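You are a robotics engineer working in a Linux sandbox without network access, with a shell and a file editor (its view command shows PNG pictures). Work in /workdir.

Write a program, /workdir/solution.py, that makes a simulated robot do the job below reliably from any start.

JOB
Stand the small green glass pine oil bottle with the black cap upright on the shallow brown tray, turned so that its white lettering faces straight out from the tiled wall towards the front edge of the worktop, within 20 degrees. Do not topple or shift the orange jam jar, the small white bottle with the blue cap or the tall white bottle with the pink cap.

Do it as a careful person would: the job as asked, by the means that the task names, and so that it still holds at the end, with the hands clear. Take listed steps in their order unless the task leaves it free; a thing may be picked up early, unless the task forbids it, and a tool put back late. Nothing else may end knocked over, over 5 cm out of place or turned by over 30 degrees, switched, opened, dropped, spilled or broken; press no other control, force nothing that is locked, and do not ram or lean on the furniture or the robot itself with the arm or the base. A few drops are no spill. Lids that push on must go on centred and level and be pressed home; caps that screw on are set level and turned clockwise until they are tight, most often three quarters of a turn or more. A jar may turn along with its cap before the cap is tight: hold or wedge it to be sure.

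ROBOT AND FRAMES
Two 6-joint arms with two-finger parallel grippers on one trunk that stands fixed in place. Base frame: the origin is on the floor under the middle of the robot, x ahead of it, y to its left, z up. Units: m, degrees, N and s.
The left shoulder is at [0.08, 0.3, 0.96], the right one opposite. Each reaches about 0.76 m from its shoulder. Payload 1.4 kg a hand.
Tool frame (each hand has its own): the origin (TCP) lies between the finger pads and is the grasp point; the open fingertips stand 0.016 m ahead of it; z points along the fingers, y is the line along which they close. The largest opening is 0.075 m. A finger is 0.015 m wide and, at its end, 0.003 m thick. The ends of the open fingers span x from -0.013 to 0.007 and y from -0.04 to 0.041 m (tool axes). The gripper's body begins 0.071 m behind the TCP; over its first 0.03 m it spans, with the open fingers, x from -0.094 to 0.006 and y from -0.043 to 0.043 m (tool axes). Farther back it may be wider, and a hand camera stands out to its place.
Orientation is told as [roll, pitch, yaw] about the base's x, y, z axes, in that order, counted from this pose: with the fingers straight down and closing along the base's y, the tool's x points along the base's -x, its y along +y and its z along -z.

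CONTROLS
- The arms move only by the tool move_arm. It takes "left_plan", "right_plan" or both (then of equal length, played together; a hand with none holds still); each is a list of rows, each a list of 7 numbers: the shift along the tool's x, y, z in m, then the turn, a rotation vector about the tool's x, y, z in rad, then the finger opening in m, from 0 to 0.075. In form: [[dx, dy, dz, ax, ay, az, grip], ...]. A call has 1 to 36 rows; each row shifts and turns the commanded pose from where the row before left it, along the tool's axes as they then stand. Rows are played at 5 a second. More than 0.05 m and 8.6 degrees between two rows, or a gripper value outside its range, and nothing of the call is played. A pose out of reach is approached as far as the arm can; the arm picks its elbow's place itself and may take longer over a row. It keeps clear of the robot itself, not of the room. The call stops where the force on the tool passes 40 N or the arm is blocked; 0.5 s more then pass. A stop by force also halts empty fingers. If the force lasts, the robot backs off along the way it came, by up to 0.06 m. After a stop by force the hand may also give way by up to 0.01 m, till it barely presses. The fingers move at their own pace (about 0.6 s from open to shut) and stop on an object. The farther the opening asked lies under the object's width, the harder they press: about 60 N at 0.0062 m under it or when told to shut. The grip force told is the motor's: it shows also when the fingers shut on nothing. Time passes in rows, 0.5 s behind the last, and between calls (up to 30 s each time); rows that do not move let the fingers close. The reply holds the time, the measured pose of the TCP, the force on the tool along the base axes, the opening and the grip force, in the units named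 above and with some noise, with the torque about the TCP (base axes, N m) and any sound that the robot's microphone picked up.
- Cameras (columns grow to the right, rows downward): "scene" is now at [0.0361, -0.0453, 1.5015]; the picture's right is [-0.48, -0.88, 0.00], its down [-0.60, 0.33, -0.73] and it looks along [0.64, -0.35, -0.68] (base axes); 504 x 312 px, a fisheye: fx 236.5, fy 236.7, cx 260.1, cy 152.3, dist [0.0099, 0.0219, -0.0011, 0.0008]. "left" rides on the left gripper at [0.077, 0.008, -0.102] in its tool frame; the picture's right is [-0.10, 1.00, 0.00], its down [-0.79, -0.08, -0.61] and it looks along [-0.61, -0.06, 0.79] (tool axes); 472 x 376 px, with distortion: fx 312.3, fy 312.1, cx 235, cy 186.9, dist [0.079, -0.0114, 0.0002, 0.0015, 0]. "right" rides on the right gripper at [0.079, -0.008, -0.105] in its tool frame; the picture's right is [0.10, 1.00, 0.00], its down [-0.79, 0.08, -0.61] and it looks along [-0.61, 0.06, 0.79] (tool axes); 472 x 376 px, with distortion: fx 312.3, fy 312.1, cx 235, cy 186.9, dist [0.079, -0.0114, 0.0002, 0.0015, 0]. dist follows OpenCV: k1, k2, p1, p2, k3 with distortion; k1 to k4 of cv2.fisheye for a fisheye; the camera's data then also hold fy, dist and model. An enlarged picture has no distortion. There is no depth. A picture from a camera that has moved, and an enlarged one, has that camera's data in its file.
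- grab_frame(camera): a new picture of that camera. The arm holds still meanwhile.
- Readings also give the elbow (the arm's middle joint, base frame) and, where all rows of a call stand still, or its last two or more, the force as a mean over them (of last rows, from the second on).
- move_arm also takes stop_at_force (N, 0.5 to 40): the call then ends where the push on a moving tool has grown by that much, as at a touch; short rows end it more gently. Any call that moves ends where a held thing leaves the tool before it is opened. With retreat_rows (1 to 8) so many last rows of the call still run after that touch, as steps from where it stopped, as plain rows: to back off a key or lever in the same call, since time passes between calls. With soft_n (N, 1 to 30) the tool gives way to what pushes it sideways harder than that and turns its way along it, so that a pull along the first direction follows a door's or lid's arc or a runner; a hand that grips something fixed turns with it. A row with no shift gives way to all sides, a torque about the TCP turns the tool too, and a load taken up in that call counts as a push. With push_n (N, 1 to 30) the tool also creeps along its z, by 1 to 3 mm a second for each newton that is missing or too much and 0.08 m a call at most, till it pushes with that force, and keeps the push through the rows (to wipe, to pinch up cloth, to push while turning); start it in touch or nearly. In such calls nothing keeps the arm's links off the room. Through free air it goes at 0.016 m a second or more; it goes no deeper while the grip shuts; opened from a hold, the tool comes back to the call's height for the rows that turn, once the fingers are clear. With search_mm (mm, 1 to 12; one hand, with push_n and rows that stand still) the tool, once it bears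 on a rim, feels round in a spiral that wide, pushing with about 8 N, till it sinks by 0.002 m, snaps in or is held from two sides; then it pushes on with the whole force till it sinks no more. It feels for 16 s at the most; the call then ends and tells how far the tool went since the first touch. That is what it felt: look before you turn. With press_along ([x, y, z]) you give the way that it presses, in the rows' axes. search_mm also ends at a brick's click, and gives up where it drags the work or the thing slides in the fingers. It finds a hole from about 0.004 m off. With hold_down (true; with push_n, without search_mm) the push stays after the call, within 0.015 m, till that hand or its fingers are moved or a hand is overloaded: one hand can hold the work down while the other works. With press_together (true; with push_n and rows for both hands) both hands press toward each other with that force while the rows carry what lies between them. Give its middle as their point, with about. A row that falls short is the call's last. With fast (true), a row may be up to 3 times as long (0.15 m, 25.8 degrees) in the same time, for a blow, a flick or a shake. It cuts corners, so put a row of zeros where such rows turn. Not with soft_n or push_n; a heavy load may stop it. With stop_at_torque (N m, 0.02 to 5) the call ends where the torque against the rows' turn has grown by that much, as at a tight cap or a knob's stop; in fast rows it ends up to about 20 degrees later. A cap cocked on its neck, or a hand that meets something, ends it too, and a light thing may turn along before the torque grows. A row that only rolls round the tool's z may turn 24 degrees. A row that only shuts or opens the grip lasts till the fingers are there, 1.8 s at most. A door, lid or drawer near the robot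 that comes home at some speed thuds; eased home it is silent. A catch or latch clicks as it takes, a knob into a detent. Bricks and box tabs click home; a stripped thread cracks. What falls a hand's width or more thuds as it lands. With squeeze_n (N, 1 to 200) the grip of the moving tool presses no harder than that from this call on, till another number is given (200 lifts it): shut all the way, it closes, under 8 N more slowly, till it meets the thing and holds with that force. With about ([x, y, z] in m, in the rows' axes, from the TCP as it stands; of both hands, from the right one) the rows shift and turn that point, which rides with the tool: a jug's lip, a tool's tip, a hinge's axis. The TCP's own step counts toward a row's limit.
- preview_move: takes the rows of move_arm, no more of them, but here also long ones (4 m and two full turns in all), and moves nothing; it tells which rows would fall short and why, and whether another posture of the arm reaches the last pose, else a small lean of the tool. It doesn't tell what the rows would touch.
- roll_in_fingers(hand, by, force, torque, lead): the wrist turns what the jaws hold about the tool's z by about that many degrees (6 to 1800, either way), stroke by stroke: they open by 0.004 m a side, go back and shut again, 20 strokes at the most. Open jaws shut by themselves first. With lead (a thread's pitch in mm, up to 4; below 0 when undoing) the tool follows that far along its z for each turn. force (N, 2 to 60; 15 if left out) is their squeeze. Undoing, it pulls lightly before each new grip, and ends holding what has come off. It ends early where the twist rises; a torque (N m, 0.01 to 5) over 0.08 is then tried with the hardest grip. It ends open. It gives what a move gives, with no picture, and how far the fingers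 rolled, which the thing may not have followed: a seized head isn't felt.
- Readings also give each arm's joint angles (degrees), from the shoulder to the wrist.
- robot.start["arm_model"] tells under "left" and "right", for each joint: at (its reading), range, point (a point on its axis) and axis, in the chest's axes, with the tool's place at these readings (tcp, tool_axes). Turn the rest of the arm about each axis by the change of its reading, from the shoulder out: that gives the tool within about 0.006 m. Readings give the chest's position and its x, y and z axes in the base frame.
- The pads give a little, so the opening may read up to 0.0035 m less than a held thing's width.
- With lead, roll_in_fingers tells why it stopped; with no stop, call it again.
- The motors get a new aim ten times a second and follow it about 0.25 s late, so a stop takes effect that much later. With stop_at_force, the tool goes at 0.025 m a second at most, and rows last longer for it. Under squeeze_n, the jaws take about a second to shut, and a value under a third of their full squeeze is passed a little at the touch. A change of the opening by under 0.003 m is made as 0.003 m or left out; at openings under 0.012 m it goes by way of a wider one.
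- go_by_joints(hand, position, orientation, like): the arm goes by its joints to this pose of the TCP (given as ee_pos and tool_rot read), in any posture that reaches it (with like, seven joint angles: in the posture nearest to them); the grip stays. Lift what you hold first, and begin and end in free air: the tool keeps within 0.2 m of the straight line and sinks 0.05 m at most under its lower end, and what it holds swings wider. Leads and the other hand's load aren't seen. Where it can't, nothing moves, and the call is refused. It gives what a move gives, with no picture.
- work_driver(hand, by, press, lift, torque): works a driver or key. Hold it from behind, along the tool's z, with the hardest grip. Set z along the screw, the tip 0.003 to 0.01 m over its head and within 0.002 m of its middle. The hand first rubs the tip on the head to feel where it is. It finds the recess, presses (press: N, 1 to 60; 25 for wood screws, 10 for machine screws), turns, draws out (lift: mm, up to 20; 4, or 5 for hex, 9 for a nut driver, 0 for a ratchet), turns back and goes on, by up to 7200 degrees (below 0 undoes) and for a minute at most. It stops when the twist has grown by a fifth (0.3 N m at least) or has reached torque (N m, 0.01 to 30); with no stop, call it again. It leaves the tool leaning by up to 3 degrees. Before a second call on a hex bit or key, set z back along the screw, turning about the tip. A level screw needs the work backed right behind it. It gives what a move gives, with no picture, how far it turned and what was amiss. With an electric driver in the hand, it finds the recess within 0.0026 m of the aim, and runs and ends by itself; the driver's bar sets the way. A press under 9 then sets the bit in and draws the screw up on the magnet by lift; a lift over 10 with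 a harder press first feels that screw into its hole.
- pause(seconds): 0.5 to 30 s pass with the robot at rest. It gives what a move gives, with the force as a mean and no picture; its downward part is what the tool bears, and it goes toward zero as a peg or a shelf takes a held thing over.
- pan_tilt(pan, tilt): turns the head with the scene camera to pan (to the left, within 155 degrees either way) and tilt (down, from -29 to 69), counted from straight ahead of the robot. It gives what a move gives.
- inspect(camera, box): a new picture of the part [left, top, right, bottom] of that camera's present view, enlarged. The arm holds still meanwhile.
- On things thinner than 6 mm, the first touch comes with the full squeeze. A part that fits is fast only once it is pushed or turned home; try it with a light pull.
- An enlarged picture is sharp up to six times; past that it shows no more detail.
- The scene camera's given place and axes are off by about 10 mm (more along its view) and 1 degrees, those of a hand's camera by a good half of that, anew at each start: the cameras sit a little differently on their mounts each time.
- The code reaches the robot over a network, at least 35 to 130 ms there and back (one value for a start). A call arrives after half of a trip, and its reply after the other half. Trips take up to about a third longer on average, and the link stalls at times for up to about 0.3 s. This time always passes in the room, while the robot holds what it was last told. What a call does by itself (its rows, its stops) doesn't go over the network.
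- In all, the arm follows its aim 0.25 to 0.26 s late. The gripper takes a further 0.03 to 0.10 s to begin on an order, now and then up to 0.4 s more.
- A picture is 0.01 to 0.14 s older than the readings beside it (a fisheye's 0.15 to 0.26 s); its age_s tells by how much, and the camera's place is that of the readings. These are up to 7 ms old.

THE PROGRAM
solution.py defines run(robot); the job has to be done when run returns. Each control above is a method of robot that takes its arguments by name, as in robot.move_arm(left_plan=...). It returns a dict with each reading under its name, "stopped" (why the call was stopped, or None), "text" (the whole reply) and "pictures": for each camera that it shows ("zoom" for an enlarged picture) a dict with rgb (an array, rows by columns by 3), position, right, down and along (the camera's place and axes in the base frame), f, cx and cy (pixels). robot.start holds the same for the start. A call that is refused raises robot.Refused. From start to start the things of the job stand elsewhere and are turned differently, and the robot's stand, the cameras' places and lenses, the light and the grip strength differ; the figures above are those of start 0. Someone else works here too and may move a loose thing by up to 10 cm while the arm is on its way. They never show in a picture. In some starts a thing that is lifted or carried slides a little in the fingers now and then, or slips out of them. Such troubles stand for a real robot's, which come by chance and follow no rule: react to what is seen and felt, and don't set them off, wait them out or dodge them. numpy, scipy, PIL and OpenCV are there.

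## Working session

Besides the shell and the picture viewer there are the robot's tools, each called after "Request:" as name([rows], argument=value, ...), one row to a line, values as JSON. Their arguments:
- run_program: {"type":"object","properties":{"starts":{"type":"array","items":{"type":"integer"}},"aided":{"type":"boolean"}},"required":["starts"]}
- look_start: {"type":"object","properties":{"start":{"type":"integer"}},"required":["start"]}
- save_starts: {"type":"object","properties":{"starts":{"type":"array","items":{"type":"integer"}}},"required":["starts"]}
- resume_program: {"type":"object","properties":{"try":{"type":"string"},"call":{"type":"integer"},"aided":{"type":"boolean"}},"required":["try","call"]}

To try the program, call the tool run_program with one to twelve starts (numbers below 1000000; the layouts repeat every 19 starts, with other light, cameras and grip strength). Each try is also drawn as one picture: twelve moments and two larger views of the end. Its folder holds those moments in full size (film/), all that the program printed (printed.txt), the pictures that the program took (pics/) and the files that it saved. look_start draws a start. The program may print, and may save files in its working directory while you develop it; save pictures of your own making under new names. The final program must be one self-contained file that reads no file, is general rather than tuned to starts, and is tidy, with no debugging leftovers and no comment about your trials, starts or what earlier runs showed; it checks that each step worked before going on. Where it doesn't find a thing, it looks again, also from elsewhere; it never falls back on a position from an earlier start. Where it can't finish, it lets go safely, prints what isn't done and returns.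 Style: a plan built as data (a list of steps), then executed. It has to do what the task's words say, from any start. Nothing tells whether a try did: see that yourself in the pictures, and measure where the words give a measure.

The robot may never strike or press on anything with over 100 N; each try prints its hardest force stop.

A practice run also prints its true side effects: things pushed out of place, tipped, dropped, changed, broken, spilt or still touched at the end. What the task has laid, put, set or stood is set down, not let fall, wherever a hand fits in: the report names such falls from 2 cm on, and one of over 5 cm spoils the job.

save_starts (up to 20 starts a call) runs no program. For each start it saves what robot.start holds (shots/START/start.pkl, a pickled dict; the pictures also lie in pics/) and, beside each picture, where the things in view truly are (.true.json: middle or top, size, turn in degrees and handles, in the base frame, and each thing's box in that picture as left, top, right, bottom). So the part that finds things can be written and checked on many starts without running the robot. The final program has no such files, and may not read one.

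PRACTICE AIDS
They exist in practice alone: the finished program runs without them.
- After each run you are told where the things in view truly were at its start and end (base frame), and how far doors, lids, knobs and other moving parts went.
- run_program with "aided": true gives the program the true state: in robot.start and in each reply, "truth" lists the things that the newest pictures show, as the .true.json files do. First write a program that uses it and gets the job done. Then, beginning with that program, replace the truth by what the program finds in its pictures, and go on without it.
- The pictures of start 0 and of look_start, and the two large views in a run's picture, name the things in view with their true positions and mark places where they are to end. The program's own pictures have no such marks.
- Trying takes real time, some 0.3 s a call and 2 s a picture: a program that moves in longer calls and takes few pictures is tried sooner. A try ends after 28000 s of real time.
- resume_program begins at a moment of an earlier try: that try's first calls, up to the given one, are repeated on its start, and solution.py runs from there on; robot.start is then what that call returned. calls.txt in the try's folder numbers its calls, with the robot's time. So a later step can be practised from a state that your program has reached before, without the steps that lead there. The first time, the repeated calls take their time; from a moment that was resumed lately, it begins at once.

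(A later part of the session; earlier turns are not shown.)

```bash
cd /workdir && cat src/c_vision.py
```

```text
# ---------------------------------------------------------------- finding things in a picture

LEGIBLE = 0.5
TRIALS = np.vstack([np.zeros(6), np.random.default_rng(0).standard_normal((12000, 6))])


class Fit(NamedTuple):
    pose: np.ndarray
    quality: float           # share of the outline that lies on edges
    certainty: np.ndarray    # inverse covariance of the pose's shift and turn
    lettering: float = 0.0   # how well the words match


def camera_pose(picture):
    axes = np.transpose([picture["right"], picture["down"], picture["along"]])
    return frame(picture["position"], spin(unspin(axes)))


class View:
    """An undistorted picture, freed of its colour cast, with the pose that it was taken from."""

    def __init__(self, picture, pose):
        self.eye, self.axes = place_of(pose), turn_of(pose)
        self.f, self.centre = picture["f"], np.array([picture["cx"], picture["cy"]])
        rgb = cv2.GaussianBlur(picture["rgb"].astype(np.float32), (0, 0), 0.8)
        pixels = rgb[::4, ::4].reshape(-1, 3)
        top = pixels.max(1)
        grey = pixels[(top > 70) & (top < 250) & (pixels.min(1) > 0.68 * top)]
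        self.rgb = rgb / np.float32(np.median(grey / grey.mean(1, keepdims=True), 0) if len(grey) > 100 else 1)

    def project(self, points):
        local = (points - self.eye) @ self.axes
        return self.centre + self.f * local[..., :2] / np.maximum(local[..., 2:], 1e-3)

    def ray(self, pixels):
        flat = (pixels - self.centre) / self.f
        return unit(np.concatenate([flat, np.ones_like(flat[..., :1])], -1) @ self.axes.T)

    def on_level(self, point, level):
        """Where the line of sight through a point meets a level."""
        sight = point - self.eye
        return self.eye + sight * (level - self.eye[2]) / sight[2]

    def shows(self, pixels):
        return ((pixels > 2) & (pixels < np.array(self.rgb.shape[1::-1]) - 3)).all(-1)

    def sample(self, image, pixels):
        return cv2.remap(image, pixels.astype(np.float32), None, cv2.INTER_LINEAR, borderMode=cv2.BORDER_REPLICATE)

    def plan(self, image, cells, level):
        """A one-channel image of this view, laid out on a square of level cells."""
        pixels = self.project(np.dstack([cells, np.full(cells.shape[:2], level)]))
        return self.sample(image, pixels) * self.shows(pixels)


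def square(size, pitch):
    steps = pitch * np.arange(-round(size / pitch), round(size / pitch) + 1)
    return grid(steps, steps).reshape(len(steps), len(steps), 2)


def patch_match(plan, distance, border):
    """Mean of a plan inside a shape (distance below zero) less its mean in a border round it."""
    inner, ring = distance < 0, (distance > 0.3 * border) & (distance < border)
    return cv2.filter2D(plan, -1, inner / inner.sum() - ring / ring.sum(), borderType=cv2.BORDER_CONSTANT)


def guess_tray(view, levels):
    """The pose of the brown patch that best fits the tray on one of these levels."""
    brown, best = brownness(view.rgb), (-1, None)
    for level in levels:
        cells = view.on_level(view.eye + view.axes[:, 2], level)[:2] + square(0.5, 0.005)
        plan = view.plan(brown, cells, level + TRAY_RIM)
        for turn in yawed(np.arange(0, 180, 10) * DEGREE):
            match = patch_match(plan, (abs(square(0.12, 0.005) @ turn[:2, :2]) - TRAY_OUTSIDE).max(2), 0.02)
            if match.max() > best[0]:
                best = match.max(), frame([*cells.reshape(-1, 2)[match.argmax()], level], turn)
    return best[1]


def find_neighbour(view, neighbour, around):
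    """Where a neighbour stands on the level of a point near it, or None."""
    cells, match = around[:2] + square(0.45, 0.003), 0
    for *colour, height, radius in neighbour.marks:
        plan = view.plan(tinted(view.rgb, *colour), cells, around[2] + height)
        match = match + patch_match(plan, norm(square(0.045, 0.003), axis=2) - radius, 0.012) / len(neighbour.marks)
    best = match > 0.95 * match.max()
    near = norm(cells - cells.reshape(-1, 2)[match.argmax()], axis=2) < 0.02
    return cells[best & near].mean(0) if match.max() > 0.4 else None


def wall_normal(view):
    """Bearing that points out of the wall, from the level edges that run across the robot's front."""
    grey = view.rgb.mean(2)
    dx, dy = cv2.Scharr(grey, -1, 1, 0), cv2.Scharr(grey, -1, 0, 1)
    across = [cv2.GaussianBlur(x, (0, 0), 4) for x in (dx * dx - dy * dy, 2 * dx * dy, dx * dx + dy * dy)]
    straight = np.hypot(across[0], across[1]) > 0.85 * across[2] + 500
    angle, pixels = np.arctan2(across[1], across[0])[straight] / 2, np.argwhere(straight)[:, ::-1]
    planes = np.cross(view.ray(pixels), view.ray(pixels + np.c_[-np.sin(angle), np.cos(angle)]))
    normals = np.arctan(planes[:, 1] / planes[:, 0])
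    tried = np.arange(-40, 40, 0.5) * DEGREE
    return np.pi + tried[np.exp(-((normals - tried[:, None]) / (2 * DEGREE)) ** 2).sum(1).argmax()]


def guess_bottles(view, near, scales, turns=(np.eye(3),)):
    """Rough poses of green bodies with a dark cap, at about the distance of a point, the likeliest first."""
    green = greenness(view.rgb)
    deep = green * ramp(view.rgb[..., 1] - 1.15 * view.rgb[..., 0], -10, 10)
    layers = cv2.GaussianBlur(np.dstack([green, deep, darkness(view.rgb) * (1 - green)]), (0, 0), 1.5)
    spots = np.argwhere(cv2.blur(deep, (5, 5)) > 0.5)[:, ::-1]
    if not len(spots):
        return
    rays = view.ray(spots[::len(spots) // 1000 + 1])
    body = np.linspace(-0.026, 0.026, 5)
    probes = ((grid(body, (-0.015, -0.006, 0.006, 0.015)), 1, 0.625), (grid(body, (-0.022, 0.022)), 0, -0.5),
              (grid((0.032,), (-0.011, 0.011)), 0, 0.125), (grid((0.048, 0.056), (-0.006, 0.006)), 2, 0.25))
    scores, poses = [], []
    for turn in turns:
        axis = turn[:, 2]
        side = unit(np.cross(rays, axis))
        for scale in scales:
            middles, score = view.eye + scale * norm(near - view.eye) * rays, 0
            for marks, layer, weight in probes:
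                pixels = view.project(middles[:, None] + marks[:, :1] * axis + marks[:, 1:] * side[:, None])
                score = score + weight * (view.sample(layers, pixels)[..., layer] * view.shows(pixels)).mean(1)
            scores.append(score)
            poses.append(frame(middles - 0.03 * axis, turn))
    scores, poses = np.array(scores), np.array(poses)
    while scores.max() > 0.4:
        best = np.unravel_index(scores.argmax(), scores.shape)
        yield poses[best]
        scores[:, norm(rays - rays[best[1]], axis=1) * norm(near - view.eye) < 0.05] = 0


def outline(view, parts, pose):
    """For each part: points on its outline that no other part covers, their normals in the picture, its colour."""
    solids = [apply(pose, points) for points, _, _ in parts]
    shadows = [view.project(points).astype(np.float32) for points in solids]
    hulls = [cv2.convexHull(pixels, returnPoints=False).ravel() for pixels in shadows]
    for k, (_, colour, count) in enumerate(parts):
        if not count:
            continue
        hull = np.r_[hulls[k], hulls[k][0]]
        sides = np.diff(shadows[k][hull], axis=0)
        length = np.r_[0, np.cumsum(norm(sides, axis=1))]
        at = (np.arange(count) + 0.5) * length[-1] / count
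        rim = np.transpose([np.interp(at, length, values) for values in solids[k][hull].T])
        normals = unit(sides[np.searchsorted(length, at) - 1, ::-1] * [1, -1])
        others = [shadows[j][hulls[j]] for j in range(len(parts)) if j != k]
        free = [all(cv2.pointPolygonTest(other, tuple(pixel), False) < 0 for other in others)
                for pixel in view.project(rim) + 2 * normals]
        if any(free):
            yield rim[free], normals[free], colour


def edge_table(view, pixels, normals, colour, reach):
    """For each step along each normal: how well an edge with the colour inside it fits there, and its exact offset."""
    steps = np.arange(-reach, reach + 1)
    lines = pixels[:, None] + np.arange(-reach - 7, reach + 8)[:, None] * normals[:, None]
    rgb = np.mean([view.sample(view.rgb, lines + aside * normals[:, None, ::-1] * [1, -1]) for aside in (-1.5, 0, 1.5)], 0)

    def shifted(values, by):
        return values[:, 7 + by:7 + by + len(steps)]

    tint = colour(rgb)
    inside, outside = (np.mean([shifted(tint, by) for by in span], 0) for span in (range(-7, -1), range(2, 8)))
    before, slope, after = (norm(shifted(rgb, by + 1) - shifted(rgb, by - 1), axis=2) for by in (-1, 0, 1))
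    contrast = slope / (slope + 6 + 0.15 * shifted(rgb, 0).mean(2))
    mirrored = ramp(normals @ unit(view.axes[2, :2]), -0.3, -0.7)[:, None]   # the steel mirrors things below them
    score = (slope >= np.maximum(before, after)) * contrast * inside * (1 - 0.6 * np.maximum(outside, mirrored))
    fine = np.clip(0.5 * (after - before) / np.maximum(2 * slope - before - after, 1e-3), -0.5, 0.5)
    return np.minimum(2 * score, 1) * view.shows(pixels)[:, None], steps + fine


def fit_outline(view, parts, start, slack, reaches=(32, 24, 16, 10, 6, 4, 4)):
    """Move a pose till its outline lies on edges. slack: how far it may shift and turn, in its own axes."""
    own = np.kron(np.eye(2), turn_of(start))
    stiffness, change = own / np.square(slack) @ own.T, np.zeros(6)
    for reach in reaches:
        pose = moved(start, change)
        found = [(rim, normals, *edge_table(view, view.project(rim), normals, colour, reach))
                 for rim, normals, colour in outline(view, parts, pose)]
        rim, normals, score, offsets = (np.concatenate(column) for column in zip(*found))
        pull = 1e5 * ((view.project(rim + 1e-5 * np.eye(3)[:, None]) - view.project(rim)) * normals).sum(2).T
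        jacobian = np.c_[pull, np.cross(rim - place_of(pose), pull)]
        each, steps, blur = np.arange(len(rim)), np.arange(-reach, reach + 1), max(reach / 8, 1.2)

        votes = (score[:, None] * np.exp(-0.5 * ((steps[:, None] - steps) / blur) ** 2)).max(2)
        trials = TRIALS @ np.linalg.cholesky(inv(jacobian.T @ jacobian / len(rim) / (reach / 4) ** 2 + stiffness)).T
        hits = np.clip(np.rint(trials @ jacobian.T), -reach, reach).astype(int) + reach
        strain = 0.5 * ((change + trials) @ stiffness * (change + trials)).sum(1)
        step = trials[(votes[each, hits].sum(1) - strain).argmax()]

        for _ in range(4):
            nearness = score * np.exp(-0.5 * ((offsets - (jacobian @ step)[:, None]) / blur) ** 2)
            weighted = jacobian.T * nearness.max(1) / (2 * blur) ** 2
            certainty = weighted @ jacobian
            step = inv(certainty + stiffness) @ (weighted @ offsets[each, nearness.argmax(1)] - stiffness @ change)
        change = change + step
    return Fit(moved(start, change), nearness.max(1).mean(), certainty)


def read_lettering(view, pose, reach):
    """Match the words all round the bottle and up to reach along it. Gives the score and the pose that they imply."""
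    pitch, lowest, rows = 0.0005, 0.016, 90
    slides, angles = round(reach / pitch), np.arange(-180, 180, 2) * DEGREE
    normals = np.c_[np.cos(angles), np.sin(angles)] @ pose[:3, :2].T
    heights = lowest + pitch * np.arange(-slides, rows + slides)
    points = place_of(pose) + RADIUS * normals + heights[:, None, None] * pose[:3, 2]
    pixels = view.project(points)
    facing = np.float32(ramp((normals * unit(view.eye - points)).sum(2), 0.3, 0.6) * view.shows(pixels))
    shade = np.log(view.sample(view.rgb, pixels) @ np.float32([0.5, 0.2, 0.3]) + 12)
    ink = cv2.GaussianBlur(np.minimum(cv2.morphologyEx(shade, cv2.MORPH_TOPHAT, np.ones((21, 1))), 0.5), (0, 0), 1.5)
    words = np.zeros((rows, 71), np.float32)
    for low, high, left, right in WORDS:
        words[round((low - lowest) / pitch):round((high - lowest) / pitch), round(35 + left / 2):round(36 + right / 2)] = 1
    words, blank = cv2.GaussianBlur(words, (0, 0), 1), np.ones_like(words)

    def total(image, mask):
        return cv2.matchTemplate(np.pad(image * facing, ((0, 0), (35, 35)), "wrap"), mask, cv2.TM_CCORR)

    area, all_ink, all_words = total(1, blank) + 1, total(ink, blank), total(1, words)
    scatter = (total(ink ** 2, blank) - all_ink ** 2 / area + 4) * (total(1, words ** 2) - all_words ** 2 / area + 60)
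    score = (total(ink, words) - all_ink * all_words / area) / np.sqrt(scatter)
    row, column = np.unravel_index(score.argmax(), score.shape)
    return score.max(), pose @ frame((row - slides) * pitch * UP, yawed(angles[column]))


def fit_bottle(view, starts, shift, lean):
    """The best fit of outline and lettering from these rough poses, or None if none looks like the bottle."""
    fits = []
    for start in starts:
        fit = fit_outline(view, BOTTLE, start, (shift, shift, shift, lean, lean, 1e-3))
        score, pose = read_lettering(view, fit.pose, 0.025)
        if score > LEGIBLE:
            fit = fit_outline(view, BOTTLE, pose, (shift, shift, 5e-4, lean, lean, 1e-3), (16, 10, 6, 4, 4))
            score, pose = read_lettering(view, fit.pose, 0.002)
        if score > LEGIBLE:
            fit = fit._replace(pose=frame(place_of(fit.pose), turn_of(pose)), lettering=score)
        if fit.quality + fit.lettering / 4 > 0.48:
            fits.append(fit)
    return max(fits, key=lambda fit: fit.quality + fit.lettering / 4, default=None)


def locate_camera(view, tips):
    """Where a hand camera truly is, judged by the two dark fingertips at known points, or None if they don't show."""
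    sights = []
    for left, top in np.rint(view.project(tips) - 40).astype(int):
        patch = view.rgb[top:top + 80, left:left + 80].mean(2)
        dark, light = np.percentile(patch, [5, 70])
        labels = cv2.connectedComponents(np.uint8(patch < 0.45 * dark + 0.55 * light))[1]
        finger = np.argwhere(labels == np.bincount(labels[-1], minlength=2)[1:].argmax() + 1)[:, ::-1]
        if light < 1.7 * dark or not 200 < len(finger) < 2600 or finger[:, 1].min() < 3:
            return None
        end = finger[finger[:, 1] <= finger[:, 1].min() + 3]
        ray = view.ray(np.array([left + end[:, 0].mean(), top + end[:, 1].min() - 0.5]))
        sights.append(np.eye(3) - np.outer(ray, ray))
    eye = inv(sum(sights)) @ sum(sight @ tip for sight, tip in zip(sights, tips))
    return eye if norm(sights[0] @ (eye - tips[0])) < 0.0015 and norm(eye - view.eye) < 0.022 else None
```

```bash
cd /workdir && cat kin.py base.py t6.py; cat solution.py
```

```text
import numpy as np, pickle
from scipy.spatial.transform import Rotation as Rot
from scipy.optimize import least_squares
class Arm:
    def __init__(s,start,hand):
        m=start['arm_model'][hand]; s.m=m
        s.idx=[i for i in range(7) if np.linalg.norm(m['axis'][i])>.5]
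        s.at=np.radians(m['at'])[s.idx]; s.lim=np.radians(m['range'])[s.idx]
        s.pt=np.array(m['point'])[s.idx]+start['chest position']; s.ax=np.array(m['axis'])[s.idx]
        s.ax/=np.linalg.norm(s.ax,axis=1)[:,None]
        s.tcp=np.array(m['tcp'])+start['chest position']; s.R=Rot.from_matrix(np.array(m['tool_axes']).T).as_matrix()
    def fk(s,q):
        R=np.eye(3);t=np.zeros(3);P=[];A=[]
        for p,a,d in zip(s.pt,s.ax,q-s.at):
            P.append(R@p+t);A.append(R@a)
            Q=Rot.from_rotvec(a*d).as_matrix(); t=t+R@(p-Q@p); R=R@Q
        return R@s.tcp+t,R@s.R,np.array(P),np.array(A)
    def ik(s,p,R,q=None):
        q=np.radians([0,50,60,0,90,0]) if q is None else q.copy()
        for i in range(60):
            pp,RR,P,A=s.fk(q)
            e=np.r_[p-pp,0.2*Rot.from_matrix(R@RR.T).as_rotvec()]
            if np.linalg.norm(e)<1e-4: break
            J=np.vstack([np.cross(A,pp-P).T,0.2*A.T])
            dq=J.T@np.linalg.solve(J@J.T+1e-4*np.eye(6),e)
            dq*=min(1,0.4/np.abs(dq).max())
            q=np.clip(q+dq,s.lim[:,0],s.lim[:,1])
        return q,np.linalg.norm(e)
R0=np.diag([-1.,1,-1])
def tool(head,tilt,roll=0):
    return Rot.from_euler('z',head,degrees=True).as_matrix()@Rot.from_euler('y',-tilt,degrees=True).as_matrix()@R0@Rot.from_euler('z',roll,degrees=True).as_matrix()
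if __name__=='__main__':
    st=pickle.load(open('shots/0/start.pkl','rb'))
    a=Arm(st,'left')
    print(np.round(a.fk(a.at)[0],4), tool(0,50))
    for p in [(0.68,0.15,0.965),(0.52,-0.01,0.97),(0.68,0.05,0.965),(0.74,0.08,0.965),(0.58,0.15,0.965),(0.45,0.15,0.965)]:
        print(p)
        for tilt in (20,30,40,45,50,55,60,70,80):
            ok=[]
            for h in range(-120,100,5):
                q,e=a.ik(np.array(p),tool(h,tilt))
                if e<1e-3: ok.append(h)
            if ok:
                q,e=a.ik(np.array(p),tool(np.mean(ok),tilt))
                print('  ',tilt,min(ok),max(ok),np.degrees(q).round())
import pickle, numpy as np
from scipy.spatial.transform import Rotation as Rot
R0=np.diag([-1.,1,-1])
def tool(head,tilt,roll=0):
    return Rot.from_euler('z',head,degrees=True).as_matrix()@Rot.from_euler('y',-tilt,degrees=True).as_matrix()@R0@Rot.from_euler('z',roll,degrees=True).as_matrix()
def proj(p,P):
    d=np.array(P)-p['position']; x,y,z=d@p['right'],d@p['down'],d@p['along']
    r=np.hypot(x,y); th=np.arctan2(r,z); k=p['dist']; td=th*(1+k[0]*th**2+k[1]*th**4+k[2]*th**6+k[3]*th**8)
    return p['cx']+p['f']*td*x/r, p['cy']+p['fy']*td*y/r
def pose(r): return np.array(r['left_ee_pos']),Rot.from_euler('xyz',r['left_tool_rot'],degrees=True).as_matrix()@R0
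def truth(r,n='pine oil bottle'):
    for t in r.get('truth',[]):
        if t['name']==n: return t
class X:
    def __init__(s,robot):
        s.robot=robot; s.c=pose(robot.start); s.g=0.075; s.log=[]; s.f=open('log.txt','w')
    def note(s,tag,r):
        p,R=s.c; m,M=pose(r); t=truth(r)
        s.log.append((tag,p,R,r))
        print(file=s.f,*(tag,p.round(3),'err',((m-p)*1000).round(1),np.degrees(Rot.from_matrix(M@R.T).as_rotvec()).round(1),'F',r['left_force'],'w',r['left_width'],r['left_gripper_force'],r['stopped'] or '',t and (t['centre'],t['yaw'],t['tilt'],((t['centre']-m)*1000).round().tolist()), r['clock']),flush=True)
        return r
    def pause(s,t=1): return s.note('pa',s.robot.pause(seconds=t))
    def go(s,p,R,g=None,step=0.025,**k):
        p=np.array(p); p0,Ra=s.c; g=s.g if g is None else g
        w=Rot.from_matrix(Ra.T@R).as_rotvec()
        n=int(max(1,np.ceil(np.linalg.norm(p-p0)/step),np.ceil(np.linalg.norm(w)/0.1)))
        n=min(34,int(n*1.5)+2); u=np.linspace(0,1,n+1); u=u*u*(3-2*u)
        rows=[]
        for i in range(n):
            Ri=Ra@Rot.from_rotvec(w*u[i]).as_matrix(); d=u[i+1]-u[i]
            rows.append([*(Ri.T@(p-p0)*d),*(w*d),g])
        rows+=[[0,0,0,0,0,0,g]]*2
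        r=s.robot.move_arm(left_plan=[[float(x) for x in a] for a in rows],**k)
        s.c=(p,R);s.g=g
        return s.note('go',r)
import pickle,numpy as np,cv2,time,sys
from vis import *
from t3 import truth
from t2 import draw
from t5 import *
from kin import Arm
def skew(v): return np.cross(np.eye(3),v)
rows=[]
for d in [1,5,11,14,17,18]:
    P=dict(pickle.load(open(f'runs/008_start{d}/pics.pkl','rb'))); nom=nominal(d); L=pickle.load(open(f'runs/008_start{d}/log.pkl','rb'))
    arm=Arm(pickle.load(open(f'shots/{d}/start.pkl','rb')),'left')
    off=mount(View(P['wall']['pictures']['zoom']),nom)[0]; t=[]
    v=View(P['all']['pictures']['zoom']); t0=time.time(); sc,g,R=guess_trays(v,0.93)
    p=P['tray']['pictures']['zoom']; v=View(p); dbg=[]
    T,RT,q,H=fit_outline(v,TRAY,g,R,(.03,.03,.03,.01,.01,.1),dbg=dbg); t.append(draw(p,v,dbg[0],False))
    print(d,'scene tray',T.round(4),np.degrees(Rotation.from_matrix(RT).as_euler('xyz')).round(1),round(q,2))
    v=View(P['bottle']['pictures']['zoom']); gs,g,ax=guess_bottle(v,[UP],[np.linalg.norm(truth(P['bottle'])-v.eye)])
    B,RB,q,H=fit_outline(v,BOTTLE,g,np.eye(3),(.1,.1,.1,.01,.01,.001)); print('   bottle',B.round(4),end=' '); B=v.on_level(v.project(B),T[2]); print(B.round(4),'rel',(B-T).round(4))
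    th=np.zeros(12); C=np.diag(np.r_[[.035]*6,[.012]*3,[.017]*3]**2)
    for tag in ('far','mid','near','high','c1','c2','c3'):
        p=P[tag]['pictures']['zoom']; v=View(p); tp,tR=toolpose(v,nom); v.eye=v.eye+tR@off
        r=min(L,key=lambda l:np.linalg.norm(l[3]['left_ee_pos']-tp))[3]; qq=np.radians(r['left_joint angles'])[arm.idx]; _,_,pts,ax=arm.fk(qq)
        O,RO,parts=(T,RT,TRAY) if tag[0] in 'hc' else (B,np.eye(3),BOTTLE)
        A=np.c_[np.vstack([np.cross(ax,O-pts).T,ax.T]),np.eye(6)]; A[:3,9:]=-skew(O-T)
        e=A@th; guess=O-e[:3]; Rg=spin(-e[3:])@RO
        if tag=='far':
            gs,guess,_=guess_bottle(v,[UP],np.linalg.norm(guess-v.eye)*np.geomspace(.9,1.1,3))
        dbg=[]; S=A@C@A.T; sl=np.sqrt(np.diag(S))+np.r_[[.008]*3,[.03]*3]
        if parts is BOTTLE: sl[5]=.001
        pl,R,q,H=fit_outline(v,parts,guess,Rg,sl,dbg=dbg)
        if tag[0] in 'hc': t.append(draw(p,v,dbg[0],True))
        z=np.r_[O-pl,Rotation.from_matrix(RO@R.T).as_rotvec()]
        N=np.linalg.inv(H/4+1e-3*np.eye(6))+np.diag(np.r_[[.002]*3,[.01]*3]**2)
        print('  ',tag,round(q,2),'z',(z[:3]*1000).round(),np.degrees(z[3:]).round(1),'innov',((z-e)[:3]*1000).round(),np.degrees((z-e)[3:]).round(1))
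        if tag[0]!='c':
            K=C@A.T@np.linalg.inv(S+N); th=th+K@(z-e); C=C-K@A@C
    print('   dq',np.degrees(th[:6]).round(1),(th[6:9]*1000).round(),np.degrees(th[9:]).round(1))
    rows.append(np.hstack(t))
cv2.imwrite('my/z.png',np.vstack(rows)[:,:,::-1])
import cv2
import numpy as np
from scipy.spatial.transform import Rotation

UP = np.array([0.0, 0.0, 1.0])
BODY = ((0.0, 0.0165), (0.002, 0.0185), (0.059, 0.0185), (0.062, 0.0172), (0.0695, 0.009))
CAP = ((0.0745, 0.0102), (0.0915, 0.0102), (0.093, 0.0087))

def unit(v):
    return v / np.linalg.norm(v, axis=-1, keepdims=True)

def spin(vector):
    return Rotation.from_rotvec(vector).as_matrix()

def rings(profile):
    a = np.linspace(0, 2 * np.pi, 48, endpoint=False)
    return np.vstack([np.c_[r * np.cos(a), r * np.sin(a), np.full(a.size, h)] for h, r in profile])

class View:
    def __init__(self, picture):
        self.eye = np.array(picture["position"], float)
        self.axes = unit(np.array([picture[k] for k in ("right", "down", "along")], float))
        self.f, self.centre = picture["f"], np.array([picture["cx"], picture["cy"]])
        rgb = cv2.GaussianBlur(picture["rgb"].astype(np.float32), (0, 0), 0.8)
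        pixels = rgb[::4, ::4].reshape(-1, 3)
        top = pixels.max(1)
        grey = pixels[(top > 70) & (top < 250) & (pixels.min(1) > 0.68 * top)]
        cast = np.median(grey / grey.mean(1, keepdims=True), 0) if len(grey) > 100 else 1
        self.rgb = rgb / np.float32(cast)

    def project(self, points):
        local = (points - self.eye) @ self.axes.T
        return self.centre + self.f * local[..., :2] / np.maximum(local[..., 2:], 1e-3)

    def ray(self, pixels):
        flat = (np.asarray(pixels) - self.centre) / self.f
        return np.concatenate([flat, np.ones_like(flat[..., :1])], -1) @ self.axes

    def on_level(self, pixels, z):
        ray = self.ray(pixels)
        return self.eye + ray * (z - self.eye[2]) / ray[..., 2:]

    def sample(self, pixels, image=None):
        pixels = pixels.astype(np.float32)
        return cv2.remap(self.rgb if image is None else image, pixels[..., 0], pixels[..., 1], cv2.INTER_LINEAR, borderMode=cv2.BORDER_REPLICATE)

    def shows(self, pixels):
        return ((pixels > 2) & (pixels < np.array(self.rgb.shape[1::-1]) - 3)).all(-1)

def ramp(x, low, high):
    return np.clip((x - low) / (high - low), 0, 1)

def greenness(rgb):
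    r, g, b = np.moveaxis(rgb, -1, 0)
    return ramp(np.minimum(g - 0.75 * r - 0.25 * b, g - b) / (g + 10), 0.04, 0.2)

def darkness(rgb):
    return ramp(rgb.max(-1), 130, 60)

def outline(view, points, count):
    """Evenly spread points on the convex outline of a solid, with outward normals in the picture."""
    pixels = view.project(points)
    hull = cv2.convexHull(pixels.astype(np.float32), returnPoints=False).ravel()
    hull = np.r_[hull, hull[0]]
    sides = np.diff(pixels[hull], axis=0)
    run = np.r_[0, np.cumsum(np.linalg.norm(sides, axis=1))]
    at = (np.arange(count) + 0.5) * run[-1] / count
    side = sides[np.searchsorted(run, at) - 1]
    return np.c_[tuple(np.interp(at, run, c) for c in points[hull].T)], unit(side[:, ::-1] * [1, -1])

def find_edges(view, pixels, normals, colour, reach):
    """Offset along each normal to the best edge with the colour on its inside, and that edge's strength."""
    steps = np.arange(-reach - 4, reach + 5)
    rgb = view.sample(pixels[:, None] + normals[:, None] * steps[:, None])
    inside, shade = colour(rgb), np.log(rgb + 12)
    n = len(steps) - 8
    before = sum(inside[:, k:k + n] for k in (0, 1, 2, 3)) / 4
    after = sum(inside[:, k:k + n] for k in (5, 6, 7, 8)) / 4
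    sharp = np.linalg.norm(shade[:, 5:5 + n] - shade[:, 3:3 + n], axis=2)
    score = (np.clip(before - after, 0, 1) + 0.3 * before) * np.minimum(sharp, 1.5)
    steps = steps[4:-4]
    best = (score * np.exp(-(steps / reach) ** 2)).argmax(1)
    near = score ** 2 * (abs(steps - steps[best, None]) <= 1) + 1e-9
    strength = np.minimum(score[np.arange(len(best)), best] / 0.25, 1) * view.shows(pixels)
    return (near * steps).sum(1) / near.sum(1), strength

def fit_outline(view, parts, place, turn, slack, reaches=(16, 10, 10, 6, 6, 4, 3, 3), dbg=None):
    """Refine a pose so that the parts' outlines lie on edges. Gives it with the share of outline that does."""
    start, moved = np.array(place, float), np.zeros(6)
    for reach in reaches:
        found = []
        for points, colour, count in parts:
            rim, normals = outline(view, place + points @ turn.T, count)
            found.append((rim, normals, *find_edges(view, view.project(rim), normals, colour, reach)))
        rim, normals, offset, strength = (np.concatenate(x) for x in zip(*found))
        pixels = view.project(rim)
        pull = np.c_[tuple(((view.project(rim + 1e-5 * e) - pixels) * normals).sum(1) * 1e5 for e in np.eye(3))]
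        jacobian, stiff, step = np.c_[pull, np.cross(rim - place, pull)], 1 / np.square(slack), np.zeros(6)
        for _ in range(5):
            weight = strength / (1 + ((offset - jacobian @ step) / (0.3 * reach)) ** 2) ** 2 / (0.6 * reach) ** 2
            step = np.linalg.solve(jacobian.T * weight @ jacobian + np.diag(stiff), jacobian.T * weight @ offset - stiff * moved)
        moved += step
        place, turn = start + moved[:3], spin(step[3:]) @ turn
    if dbg is not None: dbg.append((pixels,normals,offset,strength))
    return place, turn, np.mean(strength * (abs(offset - jacobian @ step) < 1.5))

BOTTLE = ((rings(BODY), greenness, 90), (rings(CAP), darkness, 30))

def blobs(mask, least):
    count, labels, stats, _ = cv2.connectedComponentsWithStats(mask.astype(np.uint8))
    return [np.argwhere(labels == k)[:, ::-1].astype(float) for k in range(1, count) if stats[k, 4] >= least]

def grid(*axes):
    return np.stack(np.meshgrid(*axes, indexing="ij"), -1).reshape(-1, len(axes))

def guess_bottle(view, axes, distances, stride=4):
    """Best coarse match of a green body with a dark cap: its foot and axis."""
    green = greenness(view.rgb)
    deep = green * ramp(view.rgb[..., 1] - view.rgb[..., 0] * 1.15, -10, 10)
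    maps = cv2.GaussianBlur(np.dstack([green, deep, darkness(view.rgb) * (1 - green)]), (0, 0), 1.5)
    spots = np.argwhere(cv2.blur(deep, (9, 9))[::stride, ::stride] > 0.5)[:, ::-1] * float(stride)
    spots = spots[::len(spots) // 1500 + 1]
    heights = (-0.026, -0.013, 0.0, 0.013, 0.026)
    probes = ((grid(heights, (-0.015, -0.006, 0.006, 0.015)), 1, 1.0), (grid(heights, (-0.022, 0.022)), 0, -0.8),
              (grid((0.032,), (-0.011, 0.011)), 0, 0.2), (grid((0.048, 0.056), (-0.006, 0.006)), 2, 0.4))
    best = (0.0, None, None)
    rays = unit(view.ray(spots))
    for axis in axes if len(spots) else ():
        side = unit(np.cross(rays, axis))
        for distance in distances:
            middles, score = view.eye + distance * rays, 0
            for marks, layer, weight in probes:
                pixels = view.project(middles[:, None] + marks[:, :1] * axis + marks[:, 1:] * side[:, None])
                score = score + weight * (view.sample(pixels, maps)[..., layer] * view.shows(pixels)).mean(1)
            if score.max() > best[0]:
                best = (score.max() / 1.6, middles[score.argmax()] - 0.03 * axis, axis) if score.max()/1.6>best[0] else best
    return best
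import pickle, numpy as np
from scipy.spatial.transform import Rotation as Rot
R0=np.diag([-1.,1,-1])
def tool(head,tilt,roll=0):
    return Rot.from_euler('z',head,degrees=True).as_matrix()@Rot.from_euler('y',-tilt,degrees=True).as_matrix()@R0@Rot.from_euler('z',roll,degrees=True).as_matrix()
def proj(p,P):
    d=np.array(P)-p['position']; x,y,z=d@p['right'],d@p['down'],d@p['along']
    r=np.hypot(x,y); th=np.arctan2(r,z); k=p['dist']; td=th*(1+k[0]*th**2+k[1]*th**4+k[2]*th**6+k[3]*th**8)
    return p['cx']+p['f']*td*x/r, p['cy']+p['fy']*td*y/r
def pose(r): return np.array(r['left_ee_pos']),Rot.from_euler('xyz',r['left_tool_rot'],degrees=True).as_matrix()@R0
def truth(r,n='pine oil bottle'):
    for t in r.get('truth',[]):
        if t['name']==n: return t
class X:
    def __init__(s,robot):
        s.robot=robot; s.c=pose(robot.start); s.g=0.075; s.log=[]; s.f=open('log.txt','w')
    def note(s,tag,r):
        p,R=s.c; m,M=pose(r); t=truth(r)
        s.log.append((tag,p,R,r))
        print(file=s.f,*(tag,p.round(3),'err',((m-p)*1000).round(1),np.degrees(Rot.from_matrix(M@R.T).as_rotvec()).round(1),'F',r['left_force'],'w',r['left_width'],r['left_gripper_force'],r['stopped'] or '',t and (t['centre'],t['yaw'],t['tilt'],((t['centre']-m)*1000).round().tolist()), r['clock']),flush=True)
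        return r
    def pause(s,t=1): return s.note('pa',s.robot.pause(seconds=t))
    def go(s,p,R,g=None,step=0.025,**k):
        p=np.array(p); p0,Ra=s.c; g=s.g if g is None else g
        w=Rot.from_matrix(Ra.T@R).as_rotvec()
        n=int(max(1,np.ceil(np.linalg.norm(p-p0)/step),np.ceil(np.linalg.norm(w)/0.1)))
        n=min(34,int(n*1.5)+2); u=np.linspace(0,1,n+1); u=u*u*(3-2*u)
        rows=[]
        for i in range(n):
            Ri=Ra@Rot.from_rotvec(w*u[i]).as_matrix(); d=u[i+1]-u[i]
            rows.append([*(Ri.T@(p-p0)*d),*(w*d),g])
        rows+=[[0,0,0,0,0,0,g]]*2
        r=s.robot.move_arm(left_plan=[[float(x) for x in a] for a in rows],**k)
        s.c=(p,R);s.g=g
        return s.note('go',r)
def run(robot):
    x=X(robot); go=x.go; pics=[]
    robot.pan_tilt(pan=5,tilt=42)
    r=robot.grab_frame(camera='scene'); sc=r['pictures']['scene']; pics.append(('scene',r))
    def zoom(tag,P,h):
        u,v=proj(sc,P); pics.append((tag,robot.inspect(camera='scene',box=[int(u-h),int(v-h),int(u+h),int(v+h)])))
    def hand(tag,box=(0,0,472,376)):
        r=robot.inspect(camera='left',box=list(box)); pics.append((tag,r)); return r
    def settle(p,R):
        for _ in range(3):
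            m,M=pose(x.log[-1][3]); e=np.array(p)-m; w=Rot.from_matrix(R@M.T)
            if np.linalg.norm(e)<0.003: break
            go(x.c[0]+e,w.as_matrix()@x.c[1])
    def look(tag,B):
        v=View(hand(tag)['pictures']['zoom']); D=np.linalg.norm(B-v.eye)
        s,g,_=guess_bottle(v,[UP],D*np.geomspace(.7,1.4,13))
        p,R,q=fit_outline(v,BOTTLE,g,np.eye(3),(.05,.05,.05,.1,.1,.001),reaches=(10,8,6,4,4,3,3))
        return p+0.04*R[:,2]
    zoom('all',(0.6,0.0,0.92),125); zoom('wide',(0.62,0.03,0.92),75); zoom('bottle',truth(r)['centre'],26); zoom('tray',truth(r,'finds tray')['centre'],45)
    B=np.array(truth(r)['centre'])
    go((0.38,0.25,1.12),tool(0,35))
    go((0.45,0.15,1.12),tool(-30,30)); hand('high')
    go((0.45,0.15,1.14),tool(0,60)); hand('wall')
    R=tool(5,55); h=np.array([np.cos(np.radians(5)),np.sin(np.radians(5)),0])
    go(B-0.2*h+[0,0,0.04],R); zoom('bottle2',B,26); B=look('far',B)
    go(B-0.1*h+[0,0,0.02],R); B=look('mid',B)
    go(B-0.045*h+[0,0,0.005],R); B=look('near',B); hand('nearz',(110,0,360,250))
    go(B+0.005*h,R,step=0.01); settle(B+0.005*h,R); look('at',B)
    go(*x.c,0.0,squeeze_n=8); hand('shut')
    go(*x.c,0.0,squeeze_n=200); hand('shut2',(90,0,380,290))
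    z=x.log[-1][3]['left_ee_pos'][2]
    go(B+[0,0,0.03],R,step=0.01); hand('up',(90,0,380,290))
    for i,(p,hd) in enumerate([((0.60,0.11),-22),((0.555,0.08),-40),((0.54,0.045),-45),((0.52,-0.005),-45)]):
        go((*p,z+0.035),tool(hd,55)); settle((*p,z+0.027),tool(hd,55)); hand(f'c{i}')
        if i==1: zoom('tray2',(0.53,0.0,0.92),45)
    go((0.45,0.1,1.12),tool(0,62)); hand('profile',(90,0,380,290))
    pickle.dump(x.log,open('log.pkl','wb'));pickle.dump(pics,open('pics.pkl','wb'))
```

```bash
cd /workdir && cat t9.py; cat t3.py | head -30; cat t2.py | head -30; python -c "
import pickle
s=pickle.load(open('shots/0/start.pkl','rb'))
print([k for k in s]); print(s['arm_model']); print({k:v for k,v in s['pictures']['left'].items() if k!='rgb'}); print({k:v for k,v in s['pictures']['scene'].items() if k!='rgb'}); print(s['text'][:300])"; cat shots/0/pics/000_scene.true.json | head -120 | tr -d ' \n' | cut -c1-2500
```

```text
import pickle,time,itertools
from v2 import *
from t3 import truth
def V(r): p=r['pictures']['zoom']; return View(p,camera_pose(p))
for d in ['008_start%d'%k for k in (1,5,11,14,17,18)]:
    P=dict(pickle.load(open(f'runs/{d}/pics.pkl','rb'))); v=V(P['all']); t0=time.time()
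    g=guess_tray(v,np.arange(0.7,1.15,0.04)); t1=time.time(); T=fit_outline(V(P['tray']),TRAY,g,(.05,.05,.05,.01,.01,.2))
    sh=place_of(T.pose)-[.52,-.04,.914]
    gs=list(guess_bottles(v,place_of(T.pose),np.geomspace(.8,1.5,6)))
    vb=V(P['bottle']); B=fit_bottle(vb,itertools.islice(guess_bottles(vb,place_of(gs[0]),np.geomspace(.85,1.15,5)),1),.1,.01)
    print(d,place_of(g).round(3),round(t1-t0,2),round(T.quality,2),'wall',np.degrees([wall_normal(v),wall_normal(V(P['wide'])),bearing(T.pose[:3,0])]).round(1),len(gs),[v.on_level(place_of(x),.914)[:2].round(2) for x in gs],round(B.quality,2),round(B.lettering,2),np.degrees(bearing(B.pose[:3,0])).round())
    for tag in ('all','wide'):
      o=[]
      for n,tn in zip(NEIGHBOURS,('preserve jar','ink remover bottle','silk wash bottle','scouring sponge')):
        f=find_neighbour(V(P[tag]),NEIGHBOURS[n],place_of(T.pose)); o.append(None if f is None else ((f-sh[:2]-truth(P['all'],tn)[:2])*1000).round())
      print('   ',tag,*o)
    o=[]
    for tag in ('bottle2','far','mid','near','at','shut','up','c0','c1','c2','c3'):
        v=V(P[tag]); b=truth(P[tag])-.045*UP
        if tag in('bottle2','far'): st=list(itertools.islice(guess_bottles(v,b,np.geomspace(.85,1.15,5)),1))
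        elif tag[0] in 'uc': st=[frame(v.eye,v.axes)@rel] if tag!='up' else [camera_pose(P[tag]['pictures']['zoom'])@inv(camera_pose(P['shut2']['pictures']['zoom']))@last]
        else: st=[last]
        f=fit_bottle(v,st,.02,.08)
        if f: 
            last=f.pose; 
            if tag=='up': 
                import t5; nom=t5.nominal(int(d[9:])); 
            rel=inv(frame(v.eye,v.axes))@last
        o.append(f and f'{tag} {f.quality:.2f} {f.lettering:.2f} {((place_of(f.pose)-b)*1000).round().astype(int)}')
        if tag=='up': break
    print('   ',*o,sep='|')
import pickle,numpy as np,cv2,time,sys
from vis import *
from t2 import draw
def truth(r,n='pine oil bottle'): return np.array(([t for t in r['truth'] if t['name']==n]+[dict(centre=(.5,0,.93))])[0]['centre'])
if __name__=='__main__':
  rows=[]
  for d in [1,5,11,14,17,18]:
    t=[]
    for tag,r in pickle.load(open(f'runs/008_start{d}/pics.pkl','rb')):
        if tag not in('bottle','far','mid','near','at','shut','c0'): continue
        c,p=list(r['pictures'].items())[0]; t0=time.time(); v=View(p); hand=p['down'][2]>0
        sl=(.05,.05,.05,.1,.1,.001) if hand else (.1,.1,.1,.01,.01,.001)
        D=np.linalg.norm(truth(r)-v.eye); gs,g,ax=guess_bottle(v,[UP],D*np.geomspace(.7,1.4,13))
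        if g is None: t.append(np.zeros((250,250,3),np.uint8)); continue
        dbg=[]; pl,R,q,H=fit_outline(v,BOTTLE,g,np.eye(3),sl,dbg=dbg)
        print(d,tag,np.degrees(R[:2,2]).round(1),round(q,2),'init',((g-pl)*1000).round(),round(gs,2),'err',((pl+0.045*R[:,2]-truth(r))*1000).round(),round(time.time()-t0,2))
        t.append(draw(p,v,dbg[0],hand))
    rows.append(np.hstack(t))
  cv2.imwrite('my/z.png',np.vstack(rows)[:,:,::-1])
import pickle,numpy as np,cv2,time,sys
from vis import *
def undist(p):
    if 'dist' not in p: return p
    K=np.array([[p['f'],0,p['cx']],[0,p['fy'],p['cy']],[0,0,1]])
    q=dict(p); q['rgb']=cv2.undistort(p['rgb'],K,np.array(p['dist'])); return q
def draw(p,v,dbg,flip,size=250):
    pix,n,o,s=dbg; lo,hi=pix.min(0),pix.max(0); c=(lo+hi)/2; h=(hi-lo).max()*0.58; k=size/2/h
    M=np.array([[k,0,size/2-k*c[0]],[0,k,size/2-k*c[1]]]); im=cv2.warpAffine(p['rgb'],M,(size,size),flags=cv2.INTER_CUBIC)
    im=np.clip(255*(im/255.)**0.7,0,255).astype(np.uint8)
    for a,w in zip(pix,s):
        q=M@np.r_[a,1]; cv2.circle(im,(int(q[0]*16),int(q[1]*16)),14,(255,0,255) if w>.5 else (0,255,255),-1,cv2.LINE_AA,4)
    return np.ascontiguousarray(im[::-1,::-1] if flip else im)
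def truth(r): return np.array(([t for t in r['truth'] if t['name']=='pine oil bottle']+[dict(centre=(.5,0,.93))])[0]['centre'])
if __name__=='__main__':
  rows=[]
  for d in ['007_start11','007_start12','007_start3','007_start9']:
    t=[]
    for tag,r in pickle.load(open(f'runs/{d}/pics.pkl','rb')):
        if tag not in('wide','bottle','far','mid','near','at','over'): continue
        c,p=list(r['pictures'].items())[0]; p=undist(p); t0=time.time(); v=View(p)
        sl=(.05,.05,.05,.1,.1,.001) if c=='left' else (.1,.1,.1,.01,.01,.001)
        res=[]
        D=np.linalg.norm(truth(r)-v.eye); gs,g,ax=guess_bottle(v,[UP],D*np.geomspace(.7,1.4,13))
        dbg=[]; res.append((*fit_outline(v,BOTTLE,g,np.eye(3),sl,dbg=dbg,reaches=(10,8,6,4,4,3,3)),dbg[0],g))
        res.sort(key=lambda x:-x[2]); pl,R,q,dbg,g=res[0]
        print(d,tag,np.degrees(R[:2,2]).round(1),round(q,2),'init',((g-pl)*1000).round(),round(gs,2),'err',((pl+0.045*R[:,2]-truth(r))*1000).round(),round(time.time()-t0,2))
        t.append(draw(p,v,dbg,c=='left'))
    rows.append(np.hstack(t))
  cv2.imwrite('my/z.png',np.vstack(rows)[:,:,::-1])
['stopped', 'text', 'clock', 'left_ee_pos', 'left_tool_rot', 'left_force', 'left_torque', 'left_width', 'left_gripper_force', 'left_joint angles', 'left_elbow', 'right_ee_pos', 'right_tool_rot', 'right_force', 'right_torque', 'right_width', 'right_gripper_force', 'right_joint angles', 'right_elbow', 'chest position', 'chest axes', 'head pan, tilt', 'pictures', 'arm_model']
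{'left': {'at': [0.24, 4.75, 0.0, 87.35, 87.62, 90.44, -0.26], 'range': [[-148.0, 173.0], [-88.0, 118.0], [0.0, 0.0], [2.0, 175.0], [-88.0, 88.0], [2.0, 178.0], [-118.0, 118.0]], 'point': [[0.06, 0.3, -0.0409], [0.08, 0.2999, 0.0], [0.08, 0.2999, 0.0], [0.1018, 0.2998, 0.2631], [0.3489, 0.2987, 0.3141], [0.3887, 0.2986, 0.2403], [0.3494, 0.299, 0.2048]], 'axis': [[0.0, 0.0, -1.0], [0.0042, 1.0, 0.0], [0.0, 0.0, 0.0], [0.0042, 1.0, 0.0], [0.0042, 1.0, 0.0], [1.0, -0.0042, 0.0049], [-0.0049, -0.0077, 1.0]], 'slides': [False, False, False, False, False, False, False], 'tcp': [0.3061, 0.3004, 0.0736], 'tool_axes': [[-1.0, 0.0089, -0.0048], [0.0088, 0.9999, 0.0078], [0.0049, 0.0077, -1.0]]}, 'right': {'at': [-36.25, 1.36, 0.0, 90.75, 87.53, 90.42, -35.91], 'range': [[-148.0, 173.0], [-88.0, 118.0], [0.0, 0.0], [2.0, 175.0], [-88.0, 88.0], [2.0, 178.0], [-118.0, 118.0]], 'point': [[0.06, -0.3, -0.0409], [0.0761, -0.3118, 0.0], [0.0761, -0.3118, 0.0], [0.0812, -0.3155, 0.2639], [0.2804, -0.4616, 0.3148], [0.3126, -0.4853, 0.2411], [0.2808, -0.4622, 0.2055]], 'axis': [[0.0, 0.0, 1.0], [0.5914, 0.8064, 0.0], [0.0, 0.0, 0.0], [0.5914, 0.8064, 0.0], [0.5914, 0.8064, 0.0], [-0.8064, 0.5914, -0.0062], [0.0007, -0.0096, -1.0]], 'slides': [False, False, False, False, False, False, False], 'tcp': [0.2369, -0.4632, 0.0745], 'tool_axes': [[-1.0, 0.006, -0.0007], [0.006, 0.9999, -0.0096], [0.0007, -0.0096, -1.0]]}}
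{'position': array([0.2291, 0.3079, 1.1351]), 'right': array([0.1068, 0.9942, 0.0091]), 'down': array([ 0.7831, -0.0898,  0.6154]), 'along': array([ 0.6126, -0.0585, -0.7882]), 'f': 312.3, 'cx': 235.0, 'cy': 186.9, 'fy': 312.1, 'dist': array([ 0.079 , -0.0114,  0.0002,  0.0015,  0.    ]), 'model': 'radial', 'age_s': 0.075}
{'position': array([ 0.0361, -0.0453,  1.5015]), 'right': array([-0.4837, -0.8752,  0.    ]), 'down': array([-0.5981,  0.3305, -0.73  ]), 'along': array([ 0.639 , -0.3531, -0.6834]), 'f': 236.5, 'cx': 260.1, 'cy': 152.3, 'fy': 236.7, 'dist': array([ 0.0099,  0.0219, -0.0011,  0.0008]), 'model': 'fisheye', 'age_s': 0.219}
clock: 0.0
left_ee_pos: [0.306, 0.3005, 1.0335]
left_tool_rot: [0.4, -0.3, -0.5]
left_force: [-0.5, -0.5, 0.2]
left_torque: [-0.01, 0.03, 0.03]
left_width: 0.075
left_gripper_force: 0.1
left_joint angles: [0.2, 4.7, 0.0, 87.4, 87.6, 90.4, -0.3]
left_elbow: [0.1021, 0.3001, 1.2231]
right_ee_pos: [0.2
{"time_s":0.0,"things":[{"name":"pineoilbottle","centre":[0.68,0.15,0.959],"size":[0.037,0.037,0.09],"yaw":-40.0,"tilt":0,"foot_top_z":[0.914,1.004],"box":[115,164,131,184]},{"name":"findstray","centre":[0.52,-0.04,0.921],"size":[0.17,0.1,0.014],"yaw":-90.0,"tilt":0,"foot_top_z":[0.914,0.928],"box":[157,171,218,218]},{"name":"inkremoverbottle","centre":[0.54,-0.1,0.968],"size":[0.04,0.028,0.1],"yaw":-90.0,"tilt":0,"foot_top_z":[0.918,1.018],"box":[192,157,209,185]},{"name":"preservejar","centre":[0.69,-0.08,0.966],"size":[0.072,0.072,0.105],"yaw":12.0,"tilt":0,"foot_top_z":[0.914,1.019],"box":[168,128,194,162]},{"name":"silkwashbottle","centre":[0.551,-0.32,1.005],"size":[0.066,0.046,0.19],"yaw":79.0,"tilt":0,"foot_top_z":[0.91,1.1],"box":[250,109,271,162]},{"name":"scouringsponge","centre":[0.628,0.249,0.987],"corners":[[0.663,0.271,0.983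],[0.614,0.289,0.993],[0.592,0.227,0.992],[0.641,0.21,0.982]],"top_z":1.008,"box":[80,177,105,198]},{"name":"sponge","centre":[0.625,0.24,0.928],"corners":[[0.666,0.192,0.929],[0.651,0.298,0.929],[0.584,0.288,0.927],[0.599,0.182,0.927]],"top_z":0.941,"box":[87,181,121,217]},{"name":"dishcloth","centre":[0.641,0.249,0.953],"corners":[[0.684,0.202,0.947],[0.679,0.3,0.94],[0.569,0.276,0.941],[0.609,0.188,0.951]],"top_z":0.981,"own_corners":[[0.64,0.297,0.946],[0.634,0.291,0.947],[0.569,0.276,0.941],[0.585,0.281,0.95]],"lies_open":0.38,"box":[84,175,116,215]},{"name":"roomlightswitch","centre":[0.245,-0.79,1.174],"handles":[[0.245,-0.787,1.173]],"moves":"turns","axis":[-1.0,0.0,0.0],"pivot":[0.245,-0.791,1.174],"now":10.0,"shut_open":[-10.0,10.0],"box":[433,101,441,111]},{"name":"lid","centre":[0.68,0.15,0.997],"size":[0.022,0.022,0.02],"yaw":-40.0,"tilt":0,"foot_top_z":[0.987,1.007],"box":[112,160,121,168]},{"name":"secondfillingvalve","centre":[0.408,-0.672,1.368],"handles":[[0.395,-0.668,1.368]],"moves":"turns","axis":[0.0,1.0,0.0],"pivot":[0.412,-0.684,1.368],"now":-0.0,"shut_open":[0.0,90.0],"box":[390,25,401,34]}]}
```

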